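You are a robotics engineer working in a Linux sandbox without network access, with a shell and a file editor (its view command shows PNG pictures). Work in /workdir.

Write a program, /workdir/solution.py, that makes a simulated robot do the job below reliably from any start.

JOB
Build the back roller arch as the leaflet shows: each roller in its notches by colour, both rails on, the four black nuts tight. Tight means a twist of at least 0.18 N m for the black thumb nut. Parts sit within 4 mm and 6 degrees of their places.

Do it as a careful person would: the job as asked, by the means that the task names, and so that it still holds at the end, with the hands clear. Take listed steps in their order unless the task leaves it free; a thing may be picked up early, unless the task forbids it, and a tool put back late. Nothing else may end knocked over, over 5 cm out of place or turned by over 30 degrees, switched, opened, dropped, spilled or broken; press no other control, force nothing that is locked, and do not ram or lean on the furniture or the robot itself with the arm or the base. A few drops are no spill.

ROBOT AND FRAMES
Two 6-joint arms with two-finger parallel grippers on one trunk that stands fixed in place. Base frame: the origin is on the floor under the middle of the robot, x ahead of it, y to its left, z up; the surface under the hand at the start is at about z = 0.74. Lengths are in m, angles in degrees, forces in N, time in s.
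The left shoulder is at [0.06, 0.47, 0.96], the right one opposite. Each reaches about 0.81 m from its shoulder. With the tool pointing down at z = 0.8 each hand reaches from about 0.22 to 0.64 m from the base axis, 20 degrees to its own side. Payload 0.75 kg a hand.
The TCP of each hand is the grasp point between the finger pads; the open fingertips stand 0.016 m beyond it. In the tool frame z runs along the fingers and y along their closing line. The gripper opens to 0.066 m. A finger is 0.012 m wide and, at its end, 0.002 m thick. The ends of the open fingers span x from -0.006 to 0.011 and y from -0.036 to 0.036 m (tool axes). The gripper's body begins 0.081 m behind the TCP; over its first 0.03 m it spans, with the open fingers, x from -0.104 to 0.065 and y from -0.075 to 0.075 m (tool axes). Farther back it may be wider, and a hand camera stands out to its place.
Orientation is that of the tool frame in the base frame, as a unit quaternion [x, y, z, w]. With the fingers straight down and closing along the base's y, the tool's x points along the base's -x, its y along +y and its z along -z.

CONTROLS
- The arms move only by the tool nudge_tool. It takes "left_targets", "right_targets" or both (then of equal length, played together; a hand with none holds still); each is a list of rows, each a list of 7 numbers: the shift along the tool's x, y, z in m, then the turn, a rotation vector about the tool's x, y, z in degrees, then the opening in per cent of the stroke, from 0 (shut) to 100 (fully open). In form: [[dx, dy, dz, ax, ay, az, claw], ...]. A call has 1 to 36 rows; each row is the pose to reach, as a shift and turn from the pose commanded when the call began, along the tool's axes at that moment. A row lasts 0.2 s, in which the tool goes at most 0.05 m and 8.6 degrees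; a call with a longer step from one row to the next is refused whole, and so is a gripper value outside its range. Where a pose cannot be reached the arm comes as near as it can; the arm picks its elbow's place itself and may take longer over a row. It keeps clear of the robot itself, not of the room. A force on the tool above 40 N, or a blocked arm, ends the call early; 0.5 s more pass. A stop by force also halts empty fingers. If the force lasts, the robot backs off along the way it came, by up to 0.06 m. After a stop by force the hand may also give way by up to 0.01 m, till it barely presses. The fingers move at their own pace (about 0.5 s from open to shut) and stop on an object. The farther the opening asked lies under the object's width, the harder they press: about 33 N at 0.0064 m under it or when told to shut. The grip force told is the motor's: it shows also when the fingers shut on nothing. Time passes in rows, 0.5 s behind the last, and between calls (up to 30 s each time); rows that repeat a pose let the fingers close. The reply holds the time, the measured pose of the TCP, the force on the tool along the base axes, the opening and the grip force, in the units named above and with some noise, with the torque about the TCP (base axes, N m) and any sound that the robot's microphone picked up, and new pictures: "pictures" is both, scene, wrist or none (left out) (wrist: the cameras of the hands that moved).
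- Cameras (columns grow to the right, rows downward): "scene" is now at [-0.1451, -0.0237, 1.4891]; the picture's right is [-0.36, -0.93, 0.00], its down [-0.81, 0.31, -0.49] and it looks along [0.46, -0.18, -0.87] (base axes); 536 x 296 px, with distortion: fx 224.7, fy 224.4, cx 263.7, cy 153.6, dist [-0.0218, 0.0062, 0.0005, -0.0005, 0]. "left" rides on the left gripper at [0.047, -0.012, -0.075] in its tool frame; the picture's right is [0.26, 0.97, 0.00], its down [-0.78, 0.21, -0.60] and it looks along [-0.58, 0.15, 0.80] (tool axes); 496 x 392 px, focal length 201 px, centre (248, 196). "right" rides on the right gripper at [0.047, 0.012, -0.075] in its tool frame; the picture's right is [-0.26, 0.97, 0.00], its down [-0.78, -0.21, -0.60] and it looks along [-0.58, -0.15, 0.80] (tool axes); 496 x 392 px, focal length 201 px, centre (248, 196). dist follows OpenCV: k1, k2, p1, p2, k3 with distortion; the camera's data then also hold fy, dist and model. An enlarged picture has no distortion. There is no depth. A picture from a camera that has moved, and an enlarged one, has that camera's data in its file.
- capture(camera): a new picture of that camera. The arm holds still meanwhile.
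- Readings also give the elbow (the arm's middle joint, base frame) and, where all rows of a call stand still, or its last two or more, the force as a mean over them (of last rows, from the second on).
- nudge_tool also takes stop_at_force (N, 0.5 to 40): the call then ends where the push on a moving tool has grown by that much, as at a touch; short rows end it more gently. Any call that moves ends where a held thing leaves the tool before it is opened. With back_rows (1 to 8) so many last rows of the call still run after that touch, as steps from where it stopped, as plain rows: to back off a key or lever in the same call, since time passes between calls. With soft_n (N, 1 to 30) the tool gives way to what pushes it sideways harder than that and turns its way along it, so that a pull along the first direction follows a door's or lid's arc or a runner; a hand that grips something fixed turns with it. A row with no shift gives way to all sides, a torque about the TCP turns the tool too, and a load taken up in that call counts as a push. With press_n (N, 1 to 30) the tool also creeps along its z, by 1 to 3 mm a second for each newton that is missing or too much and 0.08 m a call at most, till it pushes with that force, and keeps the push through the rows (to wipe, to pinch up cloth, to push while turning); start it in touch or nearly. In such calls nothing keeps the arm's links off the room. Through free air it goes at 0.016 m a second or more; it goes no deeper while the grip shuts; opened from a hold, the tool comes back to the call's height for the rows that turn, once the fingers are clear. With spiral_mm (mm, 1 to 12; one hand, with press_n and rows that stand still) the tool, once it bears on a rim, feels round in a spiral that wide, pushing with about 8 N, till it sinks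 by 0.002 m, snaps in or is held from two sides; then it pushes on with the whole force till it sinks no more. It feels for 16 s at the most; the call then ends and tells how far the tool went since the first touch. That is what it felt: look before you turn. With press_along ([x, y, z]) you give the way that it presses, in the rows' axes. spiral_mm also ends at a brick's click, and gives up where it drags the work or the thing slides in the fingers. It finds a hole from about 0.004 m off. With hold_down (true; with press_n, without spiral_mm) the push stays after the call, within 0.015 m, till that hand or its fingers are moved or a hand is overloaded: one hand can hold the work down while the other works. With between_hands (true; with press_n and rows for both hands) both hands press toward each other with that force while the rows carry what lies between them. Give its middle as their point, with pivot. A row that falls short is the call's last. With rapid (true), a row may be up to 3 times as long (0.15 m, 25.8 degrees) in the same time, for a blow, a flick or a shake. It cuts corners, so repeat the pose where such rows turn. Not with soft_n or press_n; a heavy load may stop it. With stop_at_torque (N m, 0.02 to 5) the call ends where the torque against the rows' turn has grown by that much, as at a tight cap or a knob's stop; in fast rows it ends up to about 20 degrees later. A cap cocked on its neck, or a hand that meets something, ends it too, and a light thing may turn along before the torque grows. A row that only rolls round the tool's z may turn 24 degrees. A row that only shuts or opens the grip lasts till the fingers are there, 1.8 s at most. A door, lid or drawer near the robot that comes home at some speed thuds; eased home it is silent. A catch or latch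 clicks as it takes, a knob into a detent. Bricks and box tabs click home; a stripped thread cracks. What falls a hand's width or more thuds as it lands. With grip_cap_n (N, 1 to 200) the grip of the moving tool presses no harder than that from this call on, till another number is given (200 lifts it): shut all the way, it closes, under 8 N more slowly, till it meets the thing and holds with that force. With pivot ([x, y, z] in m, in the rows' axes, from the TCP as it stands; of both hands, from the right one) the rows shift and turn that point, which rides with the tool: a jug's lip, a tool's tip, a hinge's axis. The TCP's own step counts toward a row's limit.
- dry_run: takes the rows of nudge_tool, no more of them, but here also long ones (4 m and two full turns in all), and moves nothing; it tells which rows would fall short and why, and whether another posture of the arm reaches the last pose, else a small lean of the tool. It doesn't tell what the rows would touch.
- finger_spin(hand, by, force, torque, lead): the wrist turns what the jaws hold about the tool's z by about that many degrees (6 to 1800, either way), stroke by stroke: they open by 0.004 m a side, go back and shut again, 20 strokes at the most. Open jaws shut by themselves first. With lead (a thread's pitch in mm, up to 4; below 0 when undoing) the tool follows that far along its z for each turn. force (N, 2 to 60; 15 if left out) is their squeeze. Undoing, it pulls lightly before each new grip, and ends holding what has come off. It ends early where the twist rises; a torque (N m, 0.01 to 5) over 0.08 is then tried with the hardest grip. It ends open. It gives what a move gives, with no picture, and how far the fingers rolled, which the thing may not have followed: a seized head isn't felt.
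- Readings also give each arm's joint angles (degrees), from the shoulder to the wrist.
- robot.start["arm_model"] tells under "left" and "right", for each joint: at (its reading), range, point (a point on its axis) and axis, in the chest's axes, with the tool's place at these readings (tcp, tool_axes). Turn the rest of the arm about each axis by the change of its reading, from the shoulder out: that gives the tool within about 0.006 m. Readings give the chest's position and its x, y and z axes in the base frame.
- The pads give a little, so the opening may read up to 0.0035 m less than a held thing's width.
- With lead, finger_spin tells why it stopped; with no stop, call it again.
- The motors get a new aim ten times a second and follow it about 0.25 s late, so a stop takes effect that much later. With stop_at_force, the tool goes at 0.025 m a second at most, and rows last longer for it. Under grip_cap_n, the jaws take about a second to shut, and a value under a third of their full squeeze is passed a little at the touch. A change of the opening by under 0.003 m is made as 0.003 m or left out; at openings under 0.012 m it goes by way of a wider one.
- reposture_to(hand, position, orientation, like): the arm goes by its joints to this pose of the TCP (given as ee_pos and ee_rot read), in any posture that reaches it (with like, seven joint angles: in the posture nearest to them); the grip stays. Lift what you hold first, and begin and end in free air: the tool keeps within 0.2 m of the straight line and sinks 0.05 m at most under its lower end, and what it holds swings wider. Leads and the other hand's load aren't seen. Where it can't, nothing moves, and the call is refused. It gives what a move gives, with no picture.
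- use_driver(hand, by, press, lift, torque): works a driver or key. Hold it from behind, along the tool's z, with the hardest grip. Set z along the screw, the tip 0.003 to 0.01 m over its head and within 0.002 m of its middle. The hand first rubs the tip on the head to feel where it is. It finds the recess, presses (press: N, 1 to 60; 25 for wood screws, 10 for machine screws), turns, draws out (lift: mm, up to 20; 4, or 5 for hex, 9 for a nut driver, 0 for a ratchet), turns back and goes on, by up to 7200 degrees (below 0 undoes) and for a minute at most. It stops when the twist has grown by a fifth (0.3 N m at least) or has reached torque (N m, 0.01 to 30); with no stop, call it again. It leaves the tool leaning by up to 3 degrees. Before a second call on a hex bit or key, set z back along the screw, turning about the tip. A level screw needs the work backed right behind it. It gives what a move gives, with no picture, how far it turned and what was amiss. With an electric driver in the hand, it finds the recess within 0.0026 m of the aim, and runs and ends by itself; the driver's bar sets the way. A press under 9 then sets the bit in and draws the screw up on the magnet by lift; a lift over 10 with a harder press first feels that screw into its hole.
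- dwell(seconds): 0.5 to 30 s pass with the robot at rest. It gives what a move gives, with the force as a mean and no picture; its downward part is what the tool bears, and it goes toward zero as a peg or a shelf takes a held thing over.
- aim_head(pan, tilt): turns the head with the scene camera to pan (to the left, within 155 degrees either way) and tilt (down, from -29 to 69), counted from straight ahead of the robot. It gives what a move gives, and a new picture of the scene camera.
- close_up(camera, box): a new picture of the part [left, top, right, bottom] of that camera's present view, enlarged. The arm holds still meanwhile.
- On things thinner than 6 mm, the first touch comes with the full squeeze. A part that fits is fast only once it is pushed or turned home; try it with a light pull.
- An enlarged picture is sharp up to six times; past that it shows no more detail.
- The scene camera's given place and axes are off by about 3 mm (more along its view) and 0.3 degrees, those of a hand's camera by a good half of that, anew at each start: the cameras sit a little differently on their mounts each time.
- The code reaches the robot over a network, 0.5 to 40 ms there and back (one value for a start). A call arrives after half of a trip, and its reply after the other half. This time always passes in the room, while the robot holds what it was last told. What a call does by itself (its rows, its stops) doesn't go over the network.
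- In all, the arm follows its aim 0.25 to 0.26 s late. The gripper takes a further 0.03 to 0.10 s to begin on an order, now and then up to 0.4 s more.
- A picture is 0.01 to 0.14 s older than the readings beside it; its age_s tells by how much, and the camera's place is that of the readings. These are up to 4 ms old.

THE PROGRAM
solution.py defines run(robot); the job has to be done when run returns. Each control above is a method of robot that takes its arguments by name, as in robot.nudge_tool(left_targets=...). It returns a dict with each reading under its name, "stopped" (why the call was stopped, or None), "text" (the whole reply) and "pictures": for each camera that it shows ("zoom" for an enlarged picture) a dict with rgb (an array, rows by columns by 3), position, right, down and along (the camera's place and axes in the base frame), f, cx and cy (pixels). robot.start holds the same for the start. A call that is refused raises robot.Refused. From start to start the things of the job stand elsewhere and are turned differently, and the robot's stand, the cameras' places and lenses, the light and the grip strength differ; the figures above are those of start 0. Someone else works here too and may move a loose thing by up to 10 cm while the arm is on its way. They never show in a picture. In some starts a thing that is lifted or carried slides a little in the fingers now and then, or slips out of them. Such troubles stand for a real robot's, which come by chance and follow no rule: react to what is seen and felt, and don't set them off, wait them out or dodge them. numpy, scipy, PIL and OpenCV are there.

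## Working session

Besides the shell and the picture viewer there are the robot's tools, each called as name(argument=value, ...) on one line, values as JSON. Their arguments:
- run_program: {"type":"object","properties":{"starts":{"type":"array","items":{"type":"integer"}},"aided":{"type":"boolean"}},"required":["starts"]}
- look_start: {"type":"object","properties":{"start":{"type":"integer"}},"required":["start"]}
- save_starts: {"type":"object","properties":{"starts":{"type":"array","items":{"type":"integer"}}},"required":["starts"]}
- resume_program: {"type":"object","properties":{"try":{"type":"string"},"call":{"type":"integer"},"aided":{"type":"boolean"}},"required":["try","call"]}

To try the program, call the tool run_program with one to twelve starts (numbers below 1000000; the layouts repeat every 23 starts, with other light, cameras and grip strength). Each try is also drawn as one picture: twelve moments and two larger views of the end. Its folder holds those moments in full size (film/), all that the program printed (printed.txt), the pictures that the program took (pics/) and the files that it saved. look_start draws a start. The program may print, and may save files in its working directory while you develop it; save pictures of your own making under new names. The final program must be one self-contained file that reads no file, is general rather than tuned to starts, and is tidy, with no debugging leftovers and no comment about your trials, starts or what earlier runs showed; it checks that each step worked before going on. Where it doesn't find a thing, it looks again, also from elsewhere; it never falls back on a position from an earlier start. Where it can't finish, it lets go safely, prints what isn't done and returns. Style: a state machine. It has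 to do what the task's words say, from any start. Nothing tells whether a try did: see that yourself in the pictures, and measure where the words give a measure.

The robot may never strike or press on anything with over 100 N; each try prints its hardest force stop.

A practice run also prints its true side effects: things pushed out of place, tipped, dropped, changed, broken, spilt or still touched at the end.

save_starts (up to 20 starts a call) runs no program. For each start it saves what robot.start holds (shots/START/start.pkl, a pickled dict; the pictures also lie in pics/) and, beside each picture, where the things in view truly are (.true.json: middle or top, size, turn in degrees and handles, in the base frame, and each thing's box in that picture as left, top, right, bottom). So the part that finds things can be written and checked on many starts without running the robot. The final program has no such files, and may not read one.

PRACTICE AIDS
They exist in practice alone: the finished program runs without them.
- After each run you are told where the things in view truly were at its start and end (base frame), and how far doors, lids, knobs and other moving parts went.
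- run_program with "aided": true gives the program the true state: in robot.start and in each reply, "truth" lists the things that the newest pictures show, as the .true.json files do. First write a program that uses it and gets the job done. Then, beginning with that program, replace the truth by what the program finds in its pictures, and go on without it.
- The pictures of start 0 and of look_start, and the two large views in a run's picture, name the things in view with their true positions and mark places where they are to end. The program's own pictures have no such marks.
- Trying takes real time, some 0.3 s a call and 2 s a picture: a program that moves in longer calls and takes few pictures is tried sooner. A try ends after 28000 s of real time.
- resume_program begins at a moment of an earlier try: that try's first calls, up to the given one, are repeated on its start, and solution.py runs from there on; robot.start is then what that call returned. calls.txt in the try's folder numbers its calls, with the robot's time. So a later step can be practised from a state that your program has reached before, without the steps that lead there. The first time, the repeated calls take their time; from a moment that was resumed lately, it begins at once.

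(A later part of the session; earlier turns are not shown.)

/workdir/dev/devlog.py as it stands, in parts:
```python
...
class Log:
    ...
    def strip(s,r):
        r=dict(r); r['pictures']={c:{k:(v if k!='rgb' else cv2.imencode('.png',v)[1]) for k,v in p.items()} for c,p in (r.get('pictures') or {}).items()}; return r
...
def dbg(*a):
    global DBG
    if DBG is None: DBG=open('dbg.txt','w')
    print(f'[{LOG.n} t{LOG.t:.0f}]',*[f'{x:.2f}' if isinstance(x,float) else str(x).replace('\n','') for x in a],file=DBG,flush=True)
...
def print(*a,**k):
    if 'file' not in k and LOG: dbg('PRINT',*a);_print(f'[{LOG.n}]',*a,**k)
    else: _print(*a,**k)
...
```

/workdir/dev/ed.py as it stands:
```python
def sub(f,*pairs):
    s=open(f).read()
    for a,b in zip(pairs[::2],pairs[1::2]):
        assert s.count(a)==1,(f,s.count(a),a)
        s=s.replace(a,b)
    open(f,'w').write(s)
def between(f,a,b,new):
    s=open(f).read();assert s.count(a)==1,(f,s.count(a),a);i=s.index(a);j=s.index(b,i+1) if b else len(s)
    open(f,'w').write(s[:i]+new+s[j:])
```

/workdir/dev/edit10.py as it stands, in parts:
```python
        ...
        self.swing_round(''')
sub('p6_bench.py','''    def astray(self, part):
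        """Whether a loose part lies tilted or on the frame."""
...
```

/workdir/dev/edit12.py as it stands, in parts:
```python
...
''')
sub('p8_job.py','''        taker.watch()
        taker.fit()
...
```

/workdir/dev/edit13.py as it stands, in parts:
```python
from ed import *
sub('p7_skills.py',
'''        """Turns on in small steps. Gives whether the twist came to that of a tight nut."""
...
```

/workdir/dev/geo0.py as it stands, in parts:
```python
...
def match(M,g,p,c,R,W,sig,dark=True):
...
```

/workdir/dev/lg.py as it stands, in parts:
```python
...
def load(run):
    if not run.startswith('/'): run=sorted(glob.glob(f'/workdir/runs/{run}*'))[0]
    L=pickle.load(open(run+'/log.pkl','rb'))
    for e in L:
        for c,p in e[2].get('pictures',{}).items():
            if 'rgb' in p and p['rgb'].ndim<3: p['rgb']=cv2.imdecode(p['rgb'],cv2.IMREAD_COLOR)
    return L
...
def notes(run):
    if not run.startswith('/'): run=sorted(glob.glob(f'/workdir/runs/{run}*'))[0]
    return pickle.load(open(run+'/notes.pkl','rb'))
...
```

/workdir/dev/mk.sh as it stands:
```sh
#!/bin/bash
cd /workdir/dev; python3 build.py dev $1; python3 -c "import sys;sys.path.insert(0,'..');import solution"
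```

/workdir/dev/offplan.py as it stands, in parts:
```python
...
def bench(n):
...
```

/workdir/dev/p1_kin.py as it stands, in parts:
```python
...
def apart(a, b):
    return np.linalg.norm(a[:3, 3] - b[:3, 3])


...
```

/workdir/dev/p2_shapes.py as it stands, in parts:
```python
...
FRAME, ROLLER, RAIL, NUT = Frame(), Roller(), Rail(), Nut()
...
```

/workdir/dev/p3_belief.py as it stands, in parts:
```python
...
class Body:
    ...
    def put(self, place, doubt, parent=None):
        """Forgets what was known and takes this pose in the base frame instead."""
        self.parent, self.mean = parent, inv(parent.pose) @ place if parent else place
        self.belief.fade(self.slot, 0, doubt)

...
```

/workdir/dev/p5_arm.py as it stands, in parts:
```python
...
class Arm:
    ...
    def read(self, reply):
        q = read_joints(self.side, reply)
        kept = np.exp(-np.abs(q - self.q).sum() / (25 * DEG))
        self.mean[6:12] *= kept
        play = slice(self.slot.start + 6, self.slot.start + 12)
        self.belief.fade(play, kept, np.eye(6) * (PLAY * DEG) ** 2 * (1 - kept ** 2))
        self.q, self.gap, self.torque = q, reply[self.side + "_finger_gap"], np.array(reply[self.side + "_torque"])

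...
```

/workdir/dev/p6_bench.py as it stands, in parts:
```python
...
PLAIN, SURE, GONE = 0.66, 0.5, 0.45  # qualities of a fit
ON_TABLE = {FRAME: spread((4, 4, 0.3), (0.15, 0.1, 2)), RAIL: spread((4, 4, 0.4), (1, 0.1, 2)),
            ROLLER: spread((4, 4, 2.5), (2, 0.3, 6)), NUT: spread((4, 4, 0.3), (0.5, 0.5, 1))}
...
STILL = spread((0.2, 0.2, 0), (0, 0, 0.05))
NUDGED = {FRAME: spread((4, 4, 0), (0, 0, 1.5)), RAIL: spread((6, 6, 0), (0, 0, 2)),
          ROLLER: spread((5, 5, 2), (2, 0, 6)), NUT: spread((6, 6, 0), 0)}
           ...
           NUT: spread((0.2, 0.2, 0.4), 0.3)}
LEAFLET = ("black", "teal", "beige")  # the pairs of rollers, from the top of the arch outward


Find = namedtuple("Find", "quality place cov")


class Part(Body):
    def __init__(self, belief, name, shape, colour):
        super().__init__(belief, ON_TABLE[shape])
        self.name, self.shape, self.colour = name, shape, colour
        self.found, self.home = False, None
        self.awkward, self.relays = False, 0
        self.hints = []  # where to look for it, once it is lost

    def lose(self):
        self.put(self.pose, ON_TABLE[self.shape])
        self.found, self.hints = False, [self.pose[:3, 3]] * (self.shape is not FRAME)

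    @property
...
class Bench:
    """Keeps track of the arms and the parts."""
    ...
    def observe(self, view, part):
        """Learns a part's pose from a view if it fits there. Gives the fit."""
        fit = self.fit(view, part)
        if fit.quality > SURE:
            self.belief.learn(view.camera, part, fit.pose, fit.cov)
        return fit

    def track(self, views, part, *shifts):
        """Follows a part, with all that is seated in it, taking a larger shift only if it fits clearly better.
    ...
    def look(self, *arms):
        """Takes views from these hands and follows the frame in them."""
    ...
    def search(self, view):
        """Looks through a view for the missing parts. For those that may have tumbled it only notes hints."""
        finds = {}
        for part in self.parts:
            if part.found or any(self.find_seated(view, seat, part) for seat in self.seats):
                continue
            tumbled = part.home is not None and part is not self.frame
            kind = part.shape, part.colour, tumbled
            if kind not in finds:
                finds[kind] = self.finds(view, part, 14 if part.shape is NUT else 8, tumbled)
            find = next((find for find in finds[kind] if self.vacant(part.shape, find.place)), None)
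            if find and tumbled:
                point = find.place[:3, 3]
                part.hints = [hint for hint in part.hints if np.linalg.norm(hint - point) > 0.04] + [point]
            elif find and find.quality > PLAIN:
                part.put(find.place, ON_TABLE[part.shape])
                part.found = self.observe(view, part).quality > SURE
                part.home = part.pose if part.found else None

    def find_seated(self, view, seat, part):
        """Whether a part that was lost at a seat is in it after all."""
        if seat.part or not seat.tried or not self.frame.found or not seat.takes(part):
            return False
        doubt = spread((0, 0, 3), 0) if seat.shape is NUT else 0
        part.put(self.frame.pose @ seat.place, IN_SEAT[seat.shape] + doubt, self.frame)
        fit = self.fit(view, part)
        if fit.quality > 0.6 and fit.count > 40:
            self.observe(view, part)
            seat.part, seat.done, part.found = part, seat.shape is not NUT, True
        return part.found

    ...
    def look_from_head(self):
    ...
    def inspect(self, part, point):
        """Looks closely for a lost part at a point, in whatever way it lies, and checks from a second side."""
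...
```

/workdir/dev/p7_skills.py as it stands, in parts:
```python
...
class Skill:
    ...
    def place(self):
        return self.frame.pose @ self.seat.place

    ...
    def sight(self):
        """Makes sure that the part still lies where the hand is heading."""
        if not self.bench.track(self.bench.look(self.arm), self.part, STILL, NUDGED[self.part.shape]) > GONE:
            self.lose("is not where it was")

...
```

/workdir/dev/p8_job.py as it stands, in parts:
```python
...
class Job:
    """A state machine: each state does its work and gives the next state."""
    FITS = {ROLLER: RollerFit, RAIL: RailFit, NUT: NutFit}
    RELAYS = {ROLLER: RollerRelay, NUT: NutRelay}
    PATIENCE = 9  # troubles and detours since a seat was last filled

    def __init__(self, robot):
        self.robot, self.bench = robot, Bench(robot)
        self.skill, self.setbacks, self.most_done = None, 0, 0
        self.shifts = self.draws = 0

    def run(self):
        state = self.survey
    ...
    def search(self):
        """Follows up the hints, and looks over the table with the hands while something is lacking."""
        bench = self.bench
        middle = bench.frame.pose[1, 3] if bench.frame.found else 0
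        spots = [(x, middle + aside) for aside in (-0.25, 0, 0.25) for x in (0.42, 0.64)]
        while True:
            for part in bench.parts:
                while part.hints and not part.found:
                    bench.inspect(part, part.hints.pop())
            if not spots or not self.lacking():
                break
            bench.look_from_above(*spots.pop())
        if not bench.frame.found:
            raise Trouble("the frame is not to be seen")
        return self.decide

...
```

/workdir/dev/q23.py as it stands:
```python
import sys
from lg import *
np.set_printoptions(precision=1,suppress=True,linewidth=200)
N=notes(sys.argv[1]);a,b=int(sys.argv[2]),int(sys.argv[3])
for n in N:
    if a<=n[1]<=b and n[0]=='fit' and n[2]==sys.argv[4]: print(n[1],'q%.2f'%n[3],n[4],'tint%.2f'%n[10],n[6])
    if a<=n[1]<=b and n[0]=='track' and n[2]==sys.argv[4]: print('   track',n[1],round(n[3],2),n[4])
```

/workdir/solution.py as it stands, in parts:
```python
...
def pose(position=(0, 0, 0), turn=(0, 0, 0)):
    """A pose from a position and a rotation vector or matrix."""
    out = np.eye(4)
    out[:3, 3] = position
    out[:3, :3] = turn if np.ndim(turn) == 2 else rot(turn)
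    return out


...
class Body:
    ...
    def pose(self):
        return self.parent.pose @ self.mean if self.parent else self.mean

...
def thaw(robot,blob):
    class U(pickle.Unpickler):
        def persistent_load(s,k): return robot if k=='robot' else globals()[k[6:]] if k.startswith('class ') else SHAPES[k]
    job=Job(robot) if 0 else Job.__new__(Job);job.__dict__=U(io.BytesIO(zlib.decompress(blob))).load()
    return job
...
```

View /workdir/v/a.png

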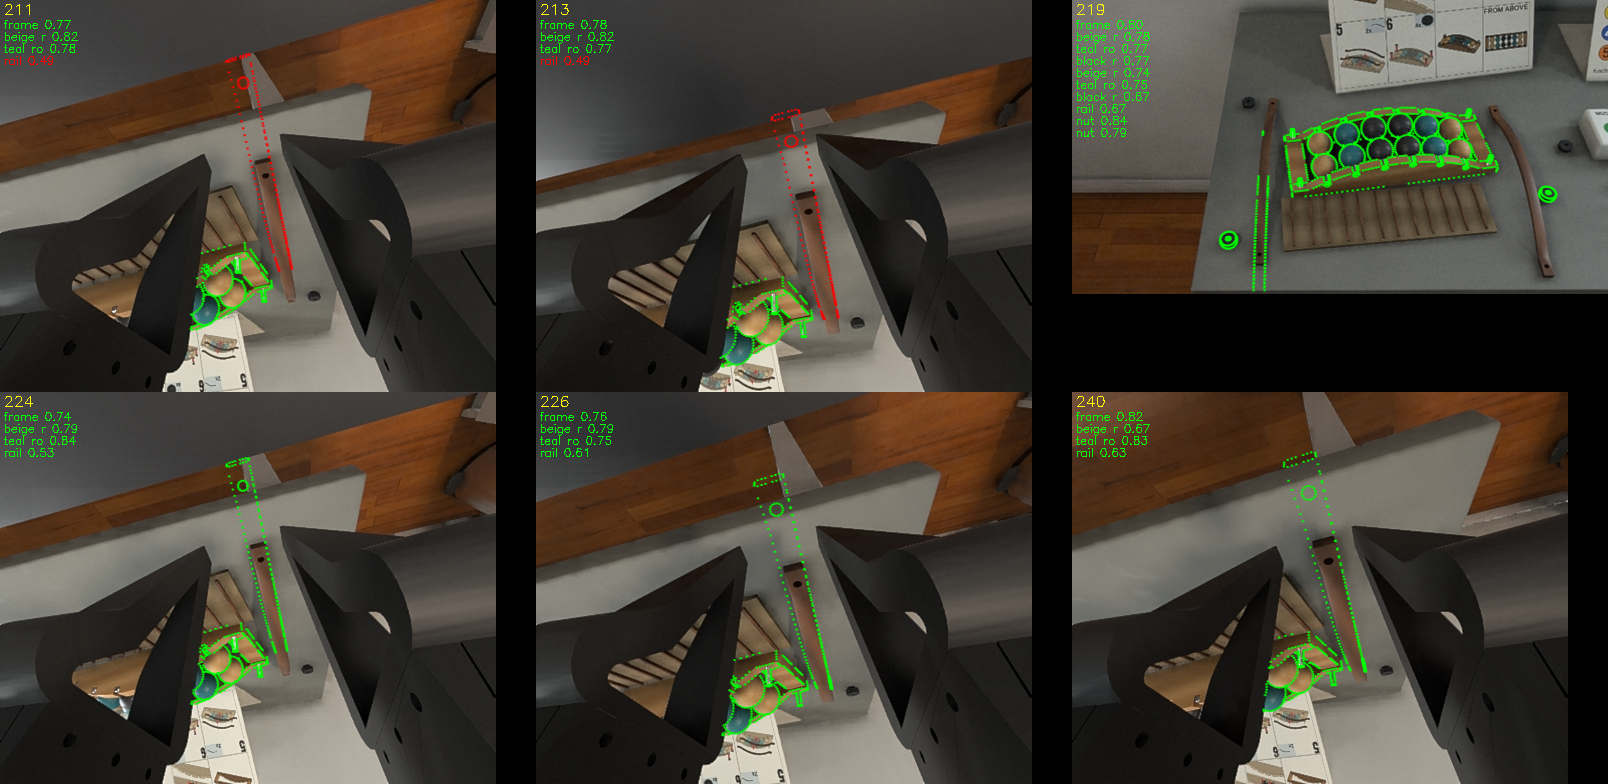

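```bash
cd /workdir/dev; cat > q25.py <<'EOF'
import sys,glob,os,re
from lg import *
for run in sorted(glob.glob('/workdir/runs/0[2-4]*')):
    if not os.path.exists(run+'/dbg.txt') or not os.path.exists(run+'/notes.pkl'): continue
    lines=open(run+'/dbg.txt').read().split('\n')
    idx=[i for i,l in enumerate(lines) if 'Bench.inspect' in l]
    if not idx: continue
    N=notes(run)
    for i in idx:
        n=int(re.match(r'\[(\d+)',lines[i]).group(1));name=lines[i].split('Bench.inspect ')[1].split(' [')[0]
        qs=[round(x[3],2) for x in N if x[0]=='fit' and x[1]==n and x[2]==name]
        f=[l for l in lines[:i] if ' finds ' in l][-1]
        nxt=next((l for l in lines[i+1:] if ' pick ' in l or 'Trouble' in l or 'Bench.inspect' in l),'')
        print(os.path.basename(run),n,name,qs,'first',f.split('[(')[-1][:4] if '[(' in f else '-',lines[i].split(']',2)[2].strip()[:60],'->',nxt.split('] ',1)[-1][:42])
EOF
OMP_NUM_THREADS=1 python3 q25.py | cut -c1-190
```

```text
022_start17 781 nut [np.float64(0.76)] first 0.68 True [ 696. -177.  742.   -1.    4.  -50.] tilt 4 -> PRINT Trouble: no way to reach the next pl
022_start19 337 rail [np.float64(0.8)] first 0.91 True [ 553. -243.  739.    0.   -0.   -0.] tilt 0 -> PRINT Trouble: no way to reach the next pl
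022_start2 495 nut [np.float64(0.59)] first 0.63 True [ 548. -316.  738.   29.  -46.  -41.] tilt 53 -> PRINT Trouble: the nut is not where it was
022_start2 694 nut [np.float64(0.63)] first 0.61 True [ 541. -328.  733.   -8.    3.  131.] tilt 7 -> PRINT Trouble: the nut is not where it was
022_start2 711 nut [np.float64(0.6)] first 0.62 True [ 537. -327.  737.    0.   -4.   50.] tilt 4 -> PRINT Trouble: the nut has swung round in 
022_start2 739 nut [np.float64(0.58)] first 0.64 True [ 542. -327.  739.   56.  -19. -132.] tilt 46 -> PRINT Trouble: the nut is not where it was
022_start2 770 nut [np.float64(0.6)] first 0.59 True [ 541. -332.  739.   -1.    3.  130.] tilt 3 -> PRINT Trouble: the nut is not where it was
022_start2 791 nut [np.float64(0.57)] first 0.6, True [ 541. -332.  736.   -2.    1.  -23.] tilt 2 -> PRINT Trouble: the nut is not where it was
022_start2 809 nut [np.float64(0.6)] first 0.61 True [ 542. -331.  755.  177.   12.    7.] tilt 175 -> PRINT Trouble: the nut is not where it was
022_start2 823 nut [np.float64(0.6)] first 0.59 True [ 548. -331.  733.    0.   -6.  -23.] tilt 6 -> PRINT Trouble: a pose is out of reach
022_start9 120 teal roller [np.float64(0.85)] first 0.77 True [426. -20. 770.  -1.   1. -86.] tilt 1 -> 
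023_start2 12 nut [np.float64(0.7)] first 0.67 True [ 537. -328.  754.   21.  177.    1.] tilt 178 -> Bench.inspect nut [ 527.19 -310.78  759.32
023_start2 43 nut [np.float64(0.85)] first 0.71 True [ 531. -330.  755.  -19.  117.  116.] tilt 90 -> PRINT Trouble: the nut is not where it was
023_start2 60 nut [np.float64(0.83)] first 0.62 True [ 531. -330.  755.  -13.  120.  121.] tilt 89 -> PRINT Trouble: a pose is out of reach
023_start2 89 nut [np.float64(0.74)] first 0.8, True [ 533. -330.  743.    1.    5.   26.] tilt 5 -> 
024_start48 320 nut [np.float64(0.77), np.float64(0.71)] first 0.75 True [ 526. -338.  740.   -0.   -0.  130.] tilt 0 -> 
024_start49 70 black roller [np.float64(0.85)] first 0.75 True [397. -76. 772.  -1.   1. -90.] tilt 1 -> PRINT Trouble: the rail does not go over t
024_start49 367 rail [np.float64(0.82), np.float64(0.82)] first 0.64 True [512. 211. 740.   0.  -0.  -1.] tilt 0 -> PRINT Trouble: the rail does not go over t
024_start49 503 rail [np.float64(0.8), np.float64(0.8)] first 0.66 True [511. 211. 740.   1.  -0.  -1.] tilt 1 -> PRINT Trouble: stopped in row 8 (left hand
024_start49 666 rail [np.float64(0.82), np.float64(0.81)] first 0.65 True [512. 211. 740.   1.  -0.  -1.] tilt 1 -> 
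024_start57 376 nut [np.float64(0.79), np.float64(0.72)] first 0.68 True [545. 112. 740.   0.   0.  85.] tilt 0 -> PRINT Trouble: no way to reach the next pl
024_start61 332 rail [np.float64(0.76), np.float64(0.74)] first 0.76 True [ 513.  192.  740.   -0.    0. -180.] tilt 0 -> PRINT Trouble: the rail does not go over t
024_start61 451 rail [np.float64(0.77), np.float64(0.77)] first 0.77 True [ 516.  192.  740.    0.    0. -179.] tilt 0 -> Bench.inspect nut [ 443.8  -307.15  744.03
024_start61 609 nut [np.float64(0.76), np.float64(0.76)] first 0.71 True [ 447. -310.  740.    0.   -0.  126.] tilt 0 -> 
026_start52 333 rail [np.float64(0.85), np.float64(0.84)] first 0.79 True [505. 198. 740.   0.   0.   0.] tilt 0 -> PRINT Trouble: the nut is not on its stud
026_start53 140 black roller [np.float64(0.68)] first 0.83 True [400.  79. 771.   1.   2.  87.] tilt 2 -> PRINT Trouble: stopped in row 6 (left hand
026_start53 252 beige roller [np.float64(0.89)] first 0.83 True [394. -38. 772.  -1.   1. -92.] tilt 1 -> PRINT Trouble: no way to reach the next pl
026_start67 761 nut [np.float64(0.78), np.float64(0.77)] first 0.67 True [ 509. -441.  740.    0.   -0. -109.] tilt 0 -> 
031_start70 132 beige roller [np.float64(0.8)] first 0.85 True [ 330. -101.  771.   -1.   -1.   87.] tilt 1 -> PRINT Trouble: dropped
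031_start70 184 beige roller [np.float64(0.82)] first 0.85 True [ 323. -139.  767.    4.   -4.  -98.] tilt 5 -> PRINT Trouble: dropped
031_start70 296 rail [np.float64(0.8)] first 0.66 True [488.  36. 743.  13.  54. 142.] tilt 42 -> PRINT Trouble: the nut is not where it was
031_start70 382 nut [np.float64(0.7), np.float64(0.72)] first 0.85 True [ 566.  148.  740.   -0.   -0. -152.] tilt 0 -> PRINT Trouble: dropped
031_start70 607 nut [np.float64(0.71)] first 0.69 True [ 563. -334.  753.  156.   89.    3.] tilt 178 -> Bench.inspect nut [ 575.94 -368.78  754.15
031_start70 638 nut [np.float64(0.67)] first 0.64 True [ 572. -369.  758.   84.  -37.  -35.] tilt 90 -> PRINT Trouble: a pose is out of reach
031_start70 668 nut [np.float64(0.62)] first 0.59 True [ 563. -380.  752.   38.   98.  105.] tilt 86 -> Bench.inspect nut [ 560.86 -383.59  741.86
031_start70 700 nut [np.float64(0.75), np.float64(0.72)] first 0.72 True [ 562. -385.  740.   -0.    0.   53.] tilt 0 -> 
031_start71 116 teal roller [np.float64(0.83)] first 0.9, True [ 539. -211.  787.  -26.   40.  -93.] tilt 42 -> PRINT Trouble: dropped
031_start71 203 beige roller [np.float64(0.86)] first 0.85 True [ 551. -244.  775.   -6.    1.  -80.] tilt 5 -> PRINT Trouble: dropped
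031_start71 370 rail [np.float64(0.7)] first 0.63 True [527.  30. 745.  12.  51. 145.] tilt 39 -> PRINT Trouble: dropped
031_start71 893 nut [np.float64(0.76), np.float64(0.64)] first 0.81 True [581.  72. 740.   0.  -0.  30.] tilt 0 -> PRINT Trouble: the nut is not between the 
031_start71 922 nut [np.float64(0.83), np.float64(0.72)] first 0.83 True [596.  76. 740.   0.   0.  45.] tilt 0 -> 
031_start73 101 teal roller [np.float64(0.84)] first 0.83 True [ 503. -187.  785.   -1.    1.  -89.] tilt 1 -> PRINT Trouble: dropped
031_start73 195 beige roller [np.float64(0.91)] first 0.88 True [ 484. -253.  775.    8.   31.  128.] tilt 26 -> PRINT Trouble: stopped in row 16 (left han
031_start73 262 beige roller [np.float64(0.88)] first 0.92 True [502.  13. 776.   4.   3.  84.] tilt 5 -> PRINT Trouble: stopped in row 8 (left hand
031_start73 289 beige roller [np.float64(0.86)] first 0.9, True [467.  30. 775.  -2.   5. -91.] tilt 5 -> PRINT Trouble: dropped
031_start73 447 rail [np.float64(0.73)] first 0.77 True [391. -59. 756.  75. -61. -60.] tilt 91 -> PRINT Trouble: no way to reach the next pl
031_start74 81 black roller [np.float64(0.63)] first 0.6, True [420. 264. 755.   4.  -2. -75.] tilt 4 -> Bench.inspect rail [500.4  273.06 746.88] 
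031_start74 87 rail [np.float64(0.76)] first 0.77 True [500. 272. 749.   6. 129. 121.] tilt 94 -> PRINT Trouble: no way to reach the next pl
031_start76 109 black roller [np.float64(0.63)] first 0.67 True [540. -35. 777. -31.   2.  -6.] tilt 31 -> PRINT Trouble: dropped
031_start76 200 teal roller [np.float64(0.74)] first 0.79 True [451.  65. 780.  23.  -4. -53.] tilt 22 -> PRINT Trouble: dropped
031_start76 415 rail [np.float64(0.68)] first 0.67 True [431. -43. 758.  74. -65. -64.] tilt 91 -> PRINT Trouble: no way to reach the next pl
031_start77 80 black roller [np.float64(0.81)] first 0.82 True [ 471. -159.  797.  -33.   65. -104.] tilt 62 -> PRINT Trouble: stopped in row 9 (right han
031_start77 104 black roller [np.float64(0.8)] first 0.67 True [ 488. -204.  762.    0.    1.  -15.] tilt 1 -> PRINT Trouble: dropped
031_start77 220 teal roller [np.float64(0.81)] first 0.8, True [403.  23. 771.  -6.   2. -33.] tilt 6 -> PRINT Trouble: dropped
031_start77 413 rail [np.float64(0.35)] first 0.64 False [410.  66. 782.   5.  -4. -58.] tilt 6 -> Bench.inspect rail [468.07 -25.77 774.32] 
031_start77 420 rail [np.float64(0.79)] first 0.8, True [504. -53. 769.  -5.  -7. 121.] tilt 7 -> PRINT Trouble: dropped
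031_start77 850 nut [np.float64(0.29)] first 0.75 False [398. -49. 757.  84. -74. -62.] tilt 104 -> Bench.inspect nut [ 503.27 -153.02  747.66
031_start77 856 nut [np.float64(0.42)] first 0.52 False [ 481. -189.  785.   91.   10.    9.] tilt 91 -> Bench.inspect nut [505.08  88.73 801.23] F
031_start77 863 nut [np.float64(0.45)] first 0.7, False [ 468.  102.  802.    8. -151.  -92.] tilt 117 -> Bench.inspect nut [456.03  41.59 731.25] F
031_start77 871 nut [np.float64(0.31)] first 0.65 False [474. -26. 752.  39.  11.  94.] tilt 36 -> Bench.inspect nut [496.15 -45.02 758.07] F
031_start77 880 nut [np.float64(0.49)] first 0.51 False [490. -32. 746.  37.  52. 140.] tilt 48 -> Bench.inspect nut [ 486.49 -195.21  754.06
031_start77 885 nut [] first - False [ 461. -197.  792.  110.   20.   -5.] tilt 111 -> Bench.inspect nut [ 417.32 -242.1   760.37
031_start77 893 nut [np.float64(0.61)] first 0.67 True [ 489. -184.  774.  124.   31.  -18.] tilt 126 -> PRINT Trouble: the nut is not where it was
031_start77 907 nut [np.float64(0.55)] first 0.52 True [ 498. -195.  767.   59. -117. -103.] tilt 103 -> PRINT Trouble: the nut is not where it was
031_start77 922 nut [np.float64(0.39)] first 0.5, False [ 477. -207.  801.   18. -118. -117.] tilt 90 -> Bench.inspect nut [484.86 -25.59 741.64] F
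031_start77 932 nut [] first 0.55 False [ 487. -100.  757.   35.   39.   91.] tilt 47 -> Bench.inspect nut [499.49 -50.52 754.67] F
031_start77 942 nut [np.float64(0.44)] first 0.66 False [ 468. -147.  776.   65.   21.   31.] tilt 68 -> Bench.inspect nut [ 505.38 -175.41  753.17
031_start77 947 nut [] first - False [ 466. -194.  790.  109.   14.   12.] tilt 110 -> Bench.inspect nut [ 799.95 -154.24  761.41
031_start77 955 nut [np.float64(0.49)] first 0.71 False [ 712. -220.  767. -161.  -42.   45.] tilt 149 -> Bench.inspect nut [ 516.26 -191.21  749.68
031_start77 963 nut [np.float64(0.52)] first 0.5, True [ 505. -203.  762.   41. -130.  -94.] tilt 110 -> PRINT Trouble: the nut is not where it was
031_start77 976 nut [np.float64(0.6)] first 0.56 True [ 515. -176.  754.  128.   46.  -52.] tilt 127 -> PRINT Trouble: the nut is not where it was
031_start77 989 nut [] first 0.66 False [497. -98. 748.  36.  38.  93.] tilt 47 -> Bench.inspect nut [ 509.21 -158.11  766.9 
031_start77 995 nut [np.float64(0.42)] first 0.65 False [ 480. -195.  773.   74.   12.   52.] tilt 72 -> Bench.inspect nut [479.86 -10.92 749.74] T
031_start77 1005 nut [np.float64(0.61)] first 0.58 True [486. -44. 755.   8.  88. 143.] tilt 63 -> PRINT Trouble: the nut is not where it was
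031_start77 1021 nut [np.float64(0.82)] first 0.76 True [ 499.  -29.  765.  -23. -150.   86.] tilt 120 -> PRINT Trouble: the nut is not where it was
031_start77 1037 nut [] first 0.69 False [ 506. -102.  759.  157.  -13.  -72.] tilt 130 -> Bench.inspect nut [ 497.15 -151.35  752.4 
031_start77 1043 nut [np.float64(0.42)] first 0.72 False [ 495. -188.  768.   86.   12.   10.] tilt 87 -> Bench.inspect nut [456.96  44.63 735.51] T
031_start77 1052 nut [np.float64(0.55)] first 0.69 True [ 473.  -14.  775.  134. -101.  -49.] tilt 147 -> PRINT Trouble: the nut is not where it was
031_start77 1066 nut [np.float64(0.61)] first 0.55 True [ 509. -179.  760.  120.  -44.  -13.] tilt 127 -> PRINT Trouble: the nut is not where it was
031_start79 73 black roller [np.float64(0.81)] first 0.77 True [379. -98. 770.  -1.   1. -92.] tilt 1 -> PRINT Trouble: dropped
031_start79 123 black roller [np.float64(0.77)] first 0.8, True [474. 132. 775. -11. -13.  97.] tilt 16 -> PRINT Trouble: dropped
031_start79 268 beige roller [np.float64(0.94)] first 0.93 True [515. 133. 778.  24.  17.  57.] tilt 28 -> PRINT Trouble: stopped in row 5 (left hand
031_start79 297 beige roller [np.float64(0.92)] first 0.94 True [514. 132. 778.  23.  17.  49.] tilt 28 -> PRINT Trouble: the rail is not between the
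031_start79 399 rail [np.float64(0.77)] first 0.81 True [625. -25. 763.  92.  60.  41.] tilt 106 -> PRINT Trouble: no way to reach the next pl
031_start80 102 black roller [np.float64(0.81)] first 0.77 True [512. -91. 792.  -2.  -1. -90.] tilt 2 -> PRINT Trouble: dropped
031_start80 240 beige roller [np.float64(0.89)] first 0.93 True [505.   8. 771.  -1.   1. -91.] tilt 1 -> PRINT Trouble: dropped
031_start80 330 rail [np.float64(0.83), np.float64(0.79)] first 0.74 True [ 342. -189.  740.   -1.   -1.   94.] tilt 1 -> PRINT Trouble: dropped
031_start80 867 nut [] first - False [533. 100. 769. 112.  17.  13.] tilt 113 -> Bench.inspect nut [554.    80.3  800.22] T
031_start80 873 nut [np.float64(0.67)] first 0.68 True [500.  42. 744.  51.   7.  -4.] tilt 52 -> PRINT Trouble: the nut is not where it was
031_start80 883 nut [] first - False [531. 100. 780.  53. -57. -81.] tilt 70 -> Bench.inspect nut [500.36  42.4  744.39] T
031_start80 889 nut [np.float64(0.74), np.float64(0.73)] first 0.68 True [ 553.   81.  740.   -0.   -0. -144.] tilt 0 -> 
032_start79 24 rail [np.float64(0.78)] first 0.82 True [610. -26. 765.  91.  61.  41.] tilt 106 -> 
035_start1302 341 nut [np.float64(0.77), np.float64(0.69)] first 0.77 True [448. 233. 740.   0.  -0. 166.] tilt 0 -> PRINT Trouble: no way to reach the next pl
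035_start1504 139 teal roller [np.float64(0.88)] first 0.84 True [430. -20. 771.   0.   1.  93.] tilt 1 -> 
035_start2009 65 black roller [np.float64(0.84)] first 0.72 True [ 363. -180.  771.   -1.    1.  -89.] tilt 1 -> 
035_start2110 359 nut [np.float64(0.71), np.float64(0.66)] first 0.8, True [ 521. -254.  740.   -0.    0.  111.] tilt 0 -> 
038_start123457 146 teal roller [np.float64(0.9)] first 0.92 True [ 407.   86.  773.   -2.    3. -128.] tilt 3 -> 
038_start31417 636 nut [np.float64(0.78), np.float64(0.77)] first 0.74 True [ 608. -413.  740.    0.   -0.  -21.] tilt 0 -> 
038_start480017 830 nut [np.float64(0.76), np.float64(0.67)] first 0.74 True [ 701. -223.  740.    0.   -0.  -96.] tilt 0 -> 
038_start555551 775 nut [np.float64(0.72), np.float64(0.69)] first 0.83 True [ 656. -404.  740.    0.    0. -164.] tilt 0 -> 
038_start77003 415 rail [np.float64(0.71)] first 0.7, True [376. -35. 753.  57.  73.  87.] tilt 81 -> 
038_start90210 150 beige roller [np.float64(0.75)] first 0.79 True [ 379. -187.  773.    1.   -0.  -57.] tilt 1 -> 
040_start203921 239 rail [np.float64(0.87), np.float64(0.85)] first 0.8, True [519. 201. 740.   0.  -0.   0.] tilt 0 -> 
040_start213780 486 nut [np.float64(0.6)] first 0.72 True [ 490. -161.  767.    3.  103.  143.] tilt 72 -> PRINT Trouble: the nut is not where it was
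040_start213780 499 nut [np.float64(0.65)] first 0.76 True [ 476. -144.  774.  108.   -4.   -2.] tilt 108 -> PRINT Trouble: the nut is not where it was
040_start213780 514 nut [np.float64(0.78)] first 0.68 True [ 469. -143.  768.  111.   -5.   -2.] tilt 111 -> PRINT Trouble: the nut is not where it was
040_start213780 529 nut [np.float64(0.81)] first 0.69 True [ 474. -144.  768.  112.  -10.    1.] tilt 112 -> PRINT Trouble: the nut is not where it was
040_start213780 544 nut [np.float64(0.61)] first 0.7, True [ 463. -161.  765.   -3.  101.  137.] tilt 72 -> PRINT Trouble: the nut is not between the 
040_start213780 566 nut [np.float64(0.7)] first 0.62 True [ 464. -148.  777.  112.   16.  -16.] tilt 113 -> PRINT Trouble: the nut is not where it was
040_start213780 580 nut [np.float64(0.34)] first 0.74 False [ 489. -150.  774.  114.   -3.   -3.] tilt 115 -> Bench.inspect nut [445.17 268.66 742.31] T
040_start213780 587 nut [np.float64(0.82), np.float64(0.73)] first 0.77 True [447. 269. 740.   0.   0.  15.] tilt 0 -> 
040_start279057 331 rail [np.float64(0.96), np.float64(0.96)] first 0.77 True [ 437. -336.  740.   -0.    0.    1.] tilt 0 -> 
040_start591619 268 rail [np.float64(0.87), np.float64(0.87)] first 0.74 True [539. 218. 740.   0.   0.  -1.] tilt 0 -> 
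040_start936018 484 nut [np.float64(0.67), np.float64(0.66)] first 0.73 True [ 480. -343.  740.    0.   -0.  -39.] tilt 0 -> 
```

```bash
cd /workdir/dev; python3 q23.py 040_start279057 0 210 rail | cut -c1-100;  python3 q23.py 040_start279057 230 266 rail | cut -c1-100; python3 - <<'EOF'
import sys;sys.path.insert(0,'..')
import solution as S, numpy as np
from lg import *
N=notes('040_start279057')
class R: 
    Refused=Exception
import __main__
for n in N:
    if n[0]=='job' and n[1]<330:
        try:
            j=S.thaw(R(),n[2]);print(n[1],[(r.pose[:2,3]*1000).round().tolist() for r in j.bench.rails])
        except Exception as e: print(n[1],e);break
EOF
```

```text
6 q0.83 276 tint0.97 [-0.2  0.  -0.2 -0.  -0.   0. ]
6 q0.69 107 tint0.84 [-0.7  0.1 -0.1 -0.3  0.  -0.4]
7 q0.78 154 tint0.94 [ 0.3  0.  -0.1 -0.  -0.  -0. ]
7 q0.78 154 tint0.94 [ 0.8  0.1 -0.2  0.  -0.  -0. ]
   track 7 0.78 [ 0.2  0.  -0.  -0.  -0.  -0. ]
7 q0.86 67 tint0.90 [-1.6 -0.1 -0.1 -0.2  0.   0.2]
7 q0.89 67 tint0.90 [-0.3 -0.5 -0.1 -0.6  0.   0.6]
   track 7 0.86 [-1.4 -0.1 -0.  -0.2  0.   0.2]
   track 8 nan [0. 0. 0. 0. 0. 0.]
   track 8 nan [0. 0. 0. 0. 0. 0.]
192 q0.83 160 tint0.94 [ 0.1  0.  -0.1 -0.   0.   0. ]
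192 q0.83 160 tint0.94 [ 0.1  0.1 -0.1 -0.   0.   0. ]
   track 192 0.83 [ 0.1  0.  -0.  -0.   0.   0. ]
192 q0.67 107 tint0.76 [-0.6 -0.3 -0.  -0.3  0.  -0. ]
192 q0.67 107 tint0.76 [-0.9 -0.4 -0.  -0.3  0.  -0.1]
   track 192 0.67 [-0.6 -0.3 -0.  -0.3  0.  -0. ]
193 q0.81 155 tint0.94 [ 0.1  0.  -0.1 -0.  -0.   0. ]
193 q0.81 155 tint0.94 [ 0.1  0.1 -0.1  0.   0.  -0. ]
   track 193 0.81 [ 0.1  0.  -0.   0.   0.   0. ]
193 q0.86 66 tint0.90 [-0.7 -0.2 -0.  -0.3  0.   0. ]
193 q0.85 66 tint0.90 [-0.7 -0.2 -0.1 -0.3  0.   0.2]
   track 193 0.86 [-0.6 -0.2 -0.  -0.3  0.   0. ]
   track 194 nan [0. 0. 0. 0. 0. 0.]
   track 194 nan [0. 0. 0. 0. 0. 0.]
233 q0.81 200 tint0.94 [ 0.1  0.1 -0.   0.  -0.  -0. ]
233 q0.81 200 tint0.94 [ 0.2  0.1 -0.  -0.  -0.  -0. ]
   track 233 0.81 [ 0.   0.1 -0.   0.  -0.  -0. ]
233 q0.35 141 tint0.76 [-0.3  0.5 -0.3 -0.1  0.   0.2]
233 q0.69 135 tint0.76 [-1.2  0.6 -0.  -0.2  0.   1.6]
   track 233 0.69 [-1.2  0.6 -0.  -0.2  0.   1.6]
234 q0.78 151 tint0.93 [ 0.1 -0.  -0.1  0.  -0.  -0. ]
234 q0.79 151 tint0.93 [ 0.2  0.  -0.1  0.  -0.  -0. ]
   track 234 0.78 [ 0.1 -0.  -0.   0.   0.  -0. ]
234 q0.75 74 tint0.90 [-0.2  0.4 -0.1 -0.1  0.  -0.1]
234 q0.77 79 tint0.91 [-7.5  0.9 -0.   0.2  0.  -0.6]
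   track 234 0.75 [-0.   0.3 -0.  -0.1  0.  -0.1]
   track 235 nan [0. 0. 0. 0. 0. 0.]
   track 235 nan [0. 0. 0. 0. 0. 0.]
238 q0.52 157 tint0.73 [-0.7 -1.3 -0.1  0.1  0.  -1.3]
238 q0.55 156 tint0.78 [-12.2  -1.   -0.3   0.    0.   -1.4]
   track 238 0.55 [-12.   -1.1  -0.1   0.    0.   -1.4]
240 q0.64 216 tint0.78 [ 0.9  1.3 -0.3  1.6  0.  -0.4]
240 q0.63 216 tint0.76 [ 1.   1.2 -0.3  1.3  0.  -0.5]
   track 240 0.64 [ 0.6  1.4 -0.2  1.6 -0.  -0.4]
248 q0.81 189 tint0.92 [ 0.   0.1 -0.   0.  -0.  -0. ]
248 q0.81 189 tint0.92 [ 0.1  0.1 -0.   0.  -0.   0. ]
   track 248 0.81 [ 0.   0.1 -0.   0.  -0.  -0. ]
248 q0.29 168 tint0.80 [-0.3  0.6 -0.3 -0.   0.   0.1]
248 q0.63 163 tint0.76 [ 4.5  0.1 -0.  -0.2  0.   1.9]
   track 248 0.63 [ 4.5  0.1 -0.  -0.2  0.   1.9]
249 q0.76 159 tint0.93 [ 0.1  0.  -0.1 -0.  -0.  -0. ]
249 q0.77 159 tint0.93 [ 0.1  0.2 -0.1  0.  -0.  -0.1]
   track 249 0.76 [ 0.  0. -0.  0.  0. -0.]
249 q0.78 89 tint0.91 [-0.1  0.6 -0.1 -0.3  0.  -0.2]
249 q0.80 86 tint0.91 [-0.5  1.  -0.  -0.1  0.  -0.4]
   track 249 0.78 [ 0.1  0.6 -0.1 -0.3  0.  -0.2]
   track 250 nan [0. 0. 0. 0. 0. 0.]
   track 250 nan [0. 0. 0. 0. 0. 0.]
253 q0.56 152 tint0.78 [-4.6 -1.4 -0.2 -0.3  0.  -1.5]
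253 q0.60 152 tint0.78 [-15.5  -1.1  -0.3  -0.3   0.   -1.5]
   track 253 0.56 [-4.3 -1.5 -0.1 -0.4  0.  -1.5]
255 q0.60 212 tint0.78 [-0.5  1.6 -0.3  1.7 -0.  -0.6]
255 q0.61 214 tint0.78 [ 3.2  1.3 -0.3  1.3  0.  -0.7]
   track 255 0.6 [-0.2  1.4 -0.1  1.7 -0.  -0.6]
261 q0.80 189 tint0.94 [ 0. -0. -0.  0. -0.  0.]
261 q0.80 189 tint0.94 [-0.1 -0.1 -0.   0.  -0.   0.1]
   track 261 0.8 [-0. -0. -0.  0. -0.  0.]
261 q0.24 175 tint0.82 [-0.3  0.6 -0.3 -0.   0.   0.1]
261 q0.60 168 tint0.76 [ 4.9  0.3 -0.  -0.2  0.   2.3]
   track 261 0.6 [ 4.9  0.3 -0.  -0.2  0.   2.3]
262 q0.78 155 tint0.92 [ 0.1  0.  -0.1  0.   0.   0. ]
262 q0.78 155 tint0.92 [ 0.2  0.  -0.1  0.   0.   0. ]
   track 262 0.78 [ 0.1  0.  -0.   0.   0.   0. ]
262 q0.78 82 tint0.91 [-0.3  0.3 -0.1 -0.3  0.  -0.2]
262 q0.80 80 tint0.91 [ 0.9  0.7 -0.1 -0.1  0.  -0.4]
   track 262 0.78 [-0.1  0.3 -0.1 -0.3  0.  -0.2]
   track 263 nan [0. 0. 0. 0. 0. 0.]
   track 263 nan [0. 0. 0. 0. 0. 0.]
266 q0.85 134 tint0.92 [ 1.9 -1.2  0.1 -1.1  0.   0.3]
266 q0.85 134 tint0.92 [ 1.9 -1.2  0.1 -1.1  0.   0.3]
   track 266 0.85 [ 1.9 -1.1  0.  -1.1  0.   0.2]
8 [[461.0, 99.0], [368.0, 99.0]]
22 [[460.0, 99.0], [367.0, 98.0]]
36 [[460.0, 99.0], [367.0, 98.0]]
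52 [[460.0, 99.0], [367.0, 98.0]]
74 [[461.0, 99.0], [368.0, 99.0]]
95 [[461.0, 99.0], [368.0, 99.0]]
116 [[461.0, 99.0], [368.0, 99.0]]
146 [[460.0, 99.0], [367.0, 99.0]]
166 [[460.0, 99.0], [367.0, 99.0]]
194 [[460.0, 99.0], [369.0, 99.0]]
207 [[460.0, 99.0], [369.0, 99.0]]
221 [[460.0, 99.0], [371.0, 100.0]]
235 [[459.0, 99.0], [396.0, 99.0]]
250 [[459.0, 99.0], [403.0, 99.0]]
263 [[459.0, 99.0], [402.0, 98.0]]
316 [[547.0, -107.0], [402.0, 98.0]]
```

```bash
cd /workdir/dev; ls ../runs/040_start279057; cat > q26.py <<'EOF'
import glob,re,collections,numpy as np,os
D=collections.defaultdict(list)
for f in sorted(glob.glob('/workdir/runs/0[234]*/dbg.txt')):
    r=f.split('/')[-2]
    if r[:3] not in('024','026','035','038','040'): continue
    for l in open(f):
        m=re.match(r'\[(\d+) .*\] sight (.*) \[(.*)\]',l)
        if m: D[m.group(2)].append((float(m.group(3).split()[-1]),r,int(m.group(1))))
for k,v in D.items():
    a=np.array([x[0] for x in v]);print(k,len(a),np.nanpercentile(a,[0,1,5,25,50]).round(2),[(x[0],x[1][:3]+x[1][9:],x[2]) for x in sorted(v)[:12] if x[0]<0.66])
EOF
python3 q26.py; grep -h "is not where" ../runs/0{24,26,35,38,40}*/dbg.txt | sed 's/.*Trouble: //' | sort | uniq -c
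```

```text
calls.txt
dbg.txt
film
film.png
log.pkl
notes.pkl
pics
printed.txt
solution.py
     10 the nut is not where it was
      1 the rail is not where it was
```

```bash
cd /workdir/dev; sed -i 's/\[234\]\*\/dbg/[234]*\/dbg/; s/\\\] sight (/\\] (?:Skill.)?sight (/' q26.py; grep -m3 sight ../runs/040_start279057/dbg.txt; python3 q26.py; cat d.sh
```

```text
[10 t28] Skill.sight frame [0.82 0.83]
[12 t32] Skill.sight frame [0.81 0.82]
[22 t47] Skill.sight frame [0.75 0.76]
frame 729 [0.54 0.63 0.68 0.74 0.78] [(0.54, '040213780', 13), (0.6, '02449', 12), (0.6, '03890210', 12), (0.6, '040936018', 24), (0.61, '0351706', 26), (0.61, '040113042', 11), (0.62, '040936018', 52), (0.63, '02449', 24), (0.63, '0351706', 57), (0.63, '038671234', 24), (0.64, '0351706', 12), (0.64, '038123457', 39)]
black roller 246 [0.54 0.57 0.62 0.67 0.71] [(0.54, '03890210', 39), (0.54, '040936018', 54), (0.57, '0351706', 59), (0.58, '02457', 54), (0.59, '02462', 80), (0.6, '02652', 79), (0.6, '0407290', 58), (0.61, '02461', 81), (0.61, '040591619', 59), (0.61, '040591619', 61), (0.61, '0407290', 56), (0.61, '040936018', 56)]
teal roller 244 [0.6  0.64 0.67 0.73 0.77] [(0.6, '040936018', 107), (0.63, '040591619', 102), (0.64, '040591619', 104), (0.65, '02462', 127), (0.65, '0351706', 103), (0.65, '038123457', 103), (0.65, '040936018', 109)]
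beige roller 244 [0.62 0.65 0.68 0.74 0.77] [(0.62, '03890210', 129), (0.64, '02462', 148), (0.65, '0351706', 155)]
rail 268 [0.48 0.54 0.7  0.79 0.84] [(0.48, '040279057', 211), (0.49, '040279057', 213), (0.53, '040279057', 224), (0.55, '040279057', 238), (0.56, '040279057', 253), (0.6, '040279057', 255), (0.61, '040279057', 226), (0.64, '03877003', 444), (0.64, '040279057', 240)]
nut 505 [0.5  0.58 0.64 0.71 0.75] [(0.5, '040213780', 546), (0.51, '038671234', 624), (0.56, '0351302', 812), (0.56, '040591619', 602), (0.58, '0351302', 832), (0.58, '0351706', 632), (0.58, '040591619', 758), (0.59, '040213780', 548), (0.59, '040591619', 760), (0.6, '040113042', 307), (0.6, '040591619', 604), (0.61, '0351302', 834)]
#!/bin/bash
# d.sh run from to
awk -v a=$2 -v b=$3 '{n=substr($1,2)+0; if(n>=a&&n<=b) print}' /workdir/runs/$1/dbg.txt | sed 's/  */ /g; s/Skill\.//; s/\[ /[/g' | cut -c1-${4:-190}
```

```bash
cd /workdir/dev; mkdir -p old/v40; cp p*.py old/v40/; python3 - <<'EOF'
from ed import *
sub('p6_bench.py',
'''        self.hints = []  # where to look for it, once it is lost

    def lose(self):
        self.put(self.pose, ON_TABLE[self.shape])
        self.found, self.hints = False, [self.pose[:3, 3]] * (self.shape is not FRAME)
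''',
'''        self.hints, self.searched = [], []  # where to look for it once it is lost, and where that has been done

    def lose(self):
        self.put(self.pose, ON_TABLE[self.shape])
        self.found, self.hints = False, [Hint(SURE, self.pose[:3, 3])] * (self.shape is not FRAME)

    def hint_from(self, find):
        """A find promises more if it rests on the table, and less where the part has been sought before."""
        point = find.place[:3, 3]
        visits = sum(np.linalg.norm(point - other) < 0.06 for other in self.searched)
        return Hint(find.quality - min(6 * abs(point[2] - self.shape.REST_Z), 0.12) - 0.1 * visits, point)

    def next_hint(self):
        point = max(self.hints, key=lambda hint: hint.promise).point
        self.hints = [hint for hint in self.hints if np.linalg.norm(hint.point - point) > 0.04]
        self.searched.append(point)
        return point
''',
'''LEAFLET = ("black", "teal", "beige")  # the pairs of rollers, from the top of the arch outward


Find = namedtuple("Find", "quality place cov")
''',
'''LEAFLET = ("black", "teal", "beige")  # the pairs of rollers, from the top of the arch outward

Find = namedtuple("Find", "quality place cov")
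Hint = namedtuple("Hint", "promise point")
''')
between('p6_bench.py','''        finds = {}
        for part in self.parts:
            if part.found or any(self.find_seated''','''    def find_seated(''',
'''        for part in self.parts:
            if part.found or any(self.find_seated(view, seat, part) for seat in self.seats):
                continue
            tumbled = part.home is not None and part is not self.frame
            finds = self.finds(view, part, 14 if part.shape is NUT else 8, tumbled)
            if finds and tumbled:
                part.hints.append(max(map(part.hint_from, finds), key=lambda hint: hint.promise))
            elif finds and finds[0].quality > PLAIN:
                part.put(finds[0].place, ON_TABLE[part.shape])
                part.found = self.observe(view, part).quality > SURE
                part.home = part.pose if part.found else None

''')
sub('p8_job.py','bench.inspect(part, part.hints.pop())','bench.inspect(part, part.next_hint())','PATIENCE = 9 ','PATIENCE = 12 ')
sub('p7_skills.py',
'''        if not self.bench.track(self.bench.look(self.arm), self.part, STILL, NUDGED[self.part.shape]) > GONE:
''',
'''        doubtful = self.part.shape is RAIL and not self.part.searched  # moved along itself, a rail still half fits
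        quality = self.bench.track(self.bench.look(self.arm), self.part, STILL, NUDGED[self.part.shape])
        if not quality > (0.6 if doubtful else GONE):
''')
EOF
grep -n "def search" -A20 p6_bench.py; cat ed.py; ./mk.sh
cat > vt5.py <<'EOF'
"""replays the first survey of logged runs"""
import sys,glob,os,time;sys.path.insert(0,'..')
import numpy as np, solution as S
from lg import *
class Replay:
    class Refused(Exception): pass
    def __init__(s,L): s.L=L;s.start=L[0][2];s.n=0
    def __getattr__(s,name):
        def f(**k):
            while True:
                s.n+=1
                if s.L[s.n][0]==name: return s.L[s.n][2]
                assert s.n<12
        return f
class G: n=0;t=0;notes=[]
S.LOG=G;S.dbg=lambda *a:None
runs=sorted(sum((glob.glob(f'/workdir/runs/{r}*') for r in sys.argv[1].split(',')),[]))
for run in runs:
    import pickle,cv2
    L=pickle.load(open(run+'/log.pkl','rb'))[:13]
    for e in L:
        for p in e[2].get('pictures',{}).values(): p['rgb']=cv2.imdecode(p['rgb'],cv2.IMREAD_COLOR)
    old=S.thaw(Replay(L),[n for n in notes(run) if n[0]=='job'][0][2]).bench
    t=time.process_time();b=S.Bench(Replay(L));b.look_from_head()
    out=[]
    for p in b.parts:
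        if not p.found: out.append(p.name+' missing');continue
        d=min([S.apart(p.pose,o.pose) for o in old.parts if o.found and o.name==p.name],default=9)
        if d>0.004: out.append(f'{p.name} {d*1000:.0f} {(p.pose[:2,3]*1000).round()}')
    print(os.path.basename(run),f'{time.process_time()-t:.1f}s',out,'| old missing',[p.name for p in old.parts if not p.found],flush=True)
EOF
(OMP_NUM_THREADS=1 python3 vt5.py 035,038 > /tmp/a.txt 2>&1 &  OMP_NUM_THREADS=1 python3 vt5.py 040 > /tmp/b.txt 2>&1; wait); cat /tmp/a.txt /tmp/b.txt
```

```text
218:    def search(self, view):
219-        """Looks through a view for the missing parts. For those that may have tumbled it only notes hints."""
220-        for part in self.parts:
221-            if part.found or any(self.find_seated(view, seat, part) for seat in self.seats):
222-                continue
223-            tumbled = part.home is not None and part is not self.frame
224-            finds = self.finds(view, part, 14 if part.shape is NUT else 8, tumbled)
225-            if finds and tumbled:
226-                part.hints.append(max(map(part.hint_from, finds), key=lambda hint: hint.promise))
227-            elif finds and finds[0].quality > PLAIN:
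228-                part.put(finds[0].place, ON_TABLE[part.shape])
229-                part.found = self.observe(view, part).quality > SURE
230-                part.home = part.pose if part.found else None
231-
232-    def find_seated(self, view, seat, part):
233-        """Whether a part that was lost at a seat is in it after all."""
234-        if seat.part or not seat.tried or not self.frame.found or not seat.takes(part):
235-            return False
236-        doubt = spread((0, 0, 3), 0) if seat.shape is NUT else 0
237-        part.put(self.frame.pose @ seat.place, IN_SEAT[seat.shape] + doubt, self.frame)
238-        fit = self.fit(view, part)
def sub(f,*pairs):
    s=open(f).read()
    for a,b in zip(pairs[::2],pairs[1::2]):
        assert s.count(a)==1,(f,s.count(a),a)
        s=s.replace(a,b)
    open(f,'w').write(s)
def between(f,a,b,new):
    s=open(f).read();assert s.count(a)==1,(f,s.count(a),a);i=s.index(a);j=s.index(b,i+1) if b else len(s)
    open(f,'w').write(s[:i]+new+s[j:])
035_start1201 12.9s [] | old missing []
035_start1302 11.4s [] | old missing []
035_start1403 12.7s ['black roller 4 [ 372. -217.]'] | old missing []
035_start1504 10.6s [] | old missing []
035_start1605 12.5s [] | old missing []
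035_start1706 12.6s [] | old missing []
035_start1807 11.1s [] | old missing []
035_start1908 11.6s [] | old missing []
035_start2009 10.4s [] | old missing []
035_start2110 12.8s [] | old missing []
035_start2211 12.9s [] | old missing []
035_start2312 10.0s [] | old missing []
038_start123457 10.9s [] | old missing []
038_start204801 10.7s [] | old missing []
038_start31417 11.0s [] | old missing []
038_start333334 11.8s [] | old missing []
038_start480017 11.9s [] | old missing []
038_start52361 12.1s [] | old missing []
038_start555551 11.8s [] | old missing []
038_start671234 12.1s [] | old missing []
038_start77003 13.0s [] | old missing []
038_start808080 12.1s [] | old missing []
038_start90210 12.2s [] | old missing []
038_start999331 13.4s [] | old missing []
040_start113042 12.9s [] | old missing []
040_start12609 12.3s ['black roller 6 [401. -39.]'] | old missing []
040_start195575 10.8s [] | old missing []
040_start203921 11.0s [] | old missing []
040_start213780 11.0s [] | old missing []
040_start245166 12.8s [] | old missing []
040_start279057 11.0s ['black roller 5 [ 380. -186.]', 'rail 437 [ 441. -337.]'] | old missing []
040_start591619 11.6s [] | old missing []
040_start675108 11.6s [] | old missing []
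040_start7290 9.9s [] | old missing []
040_start935299 12.7s [] | old missing []
040_start936018 11.7s [] | old missing []
```

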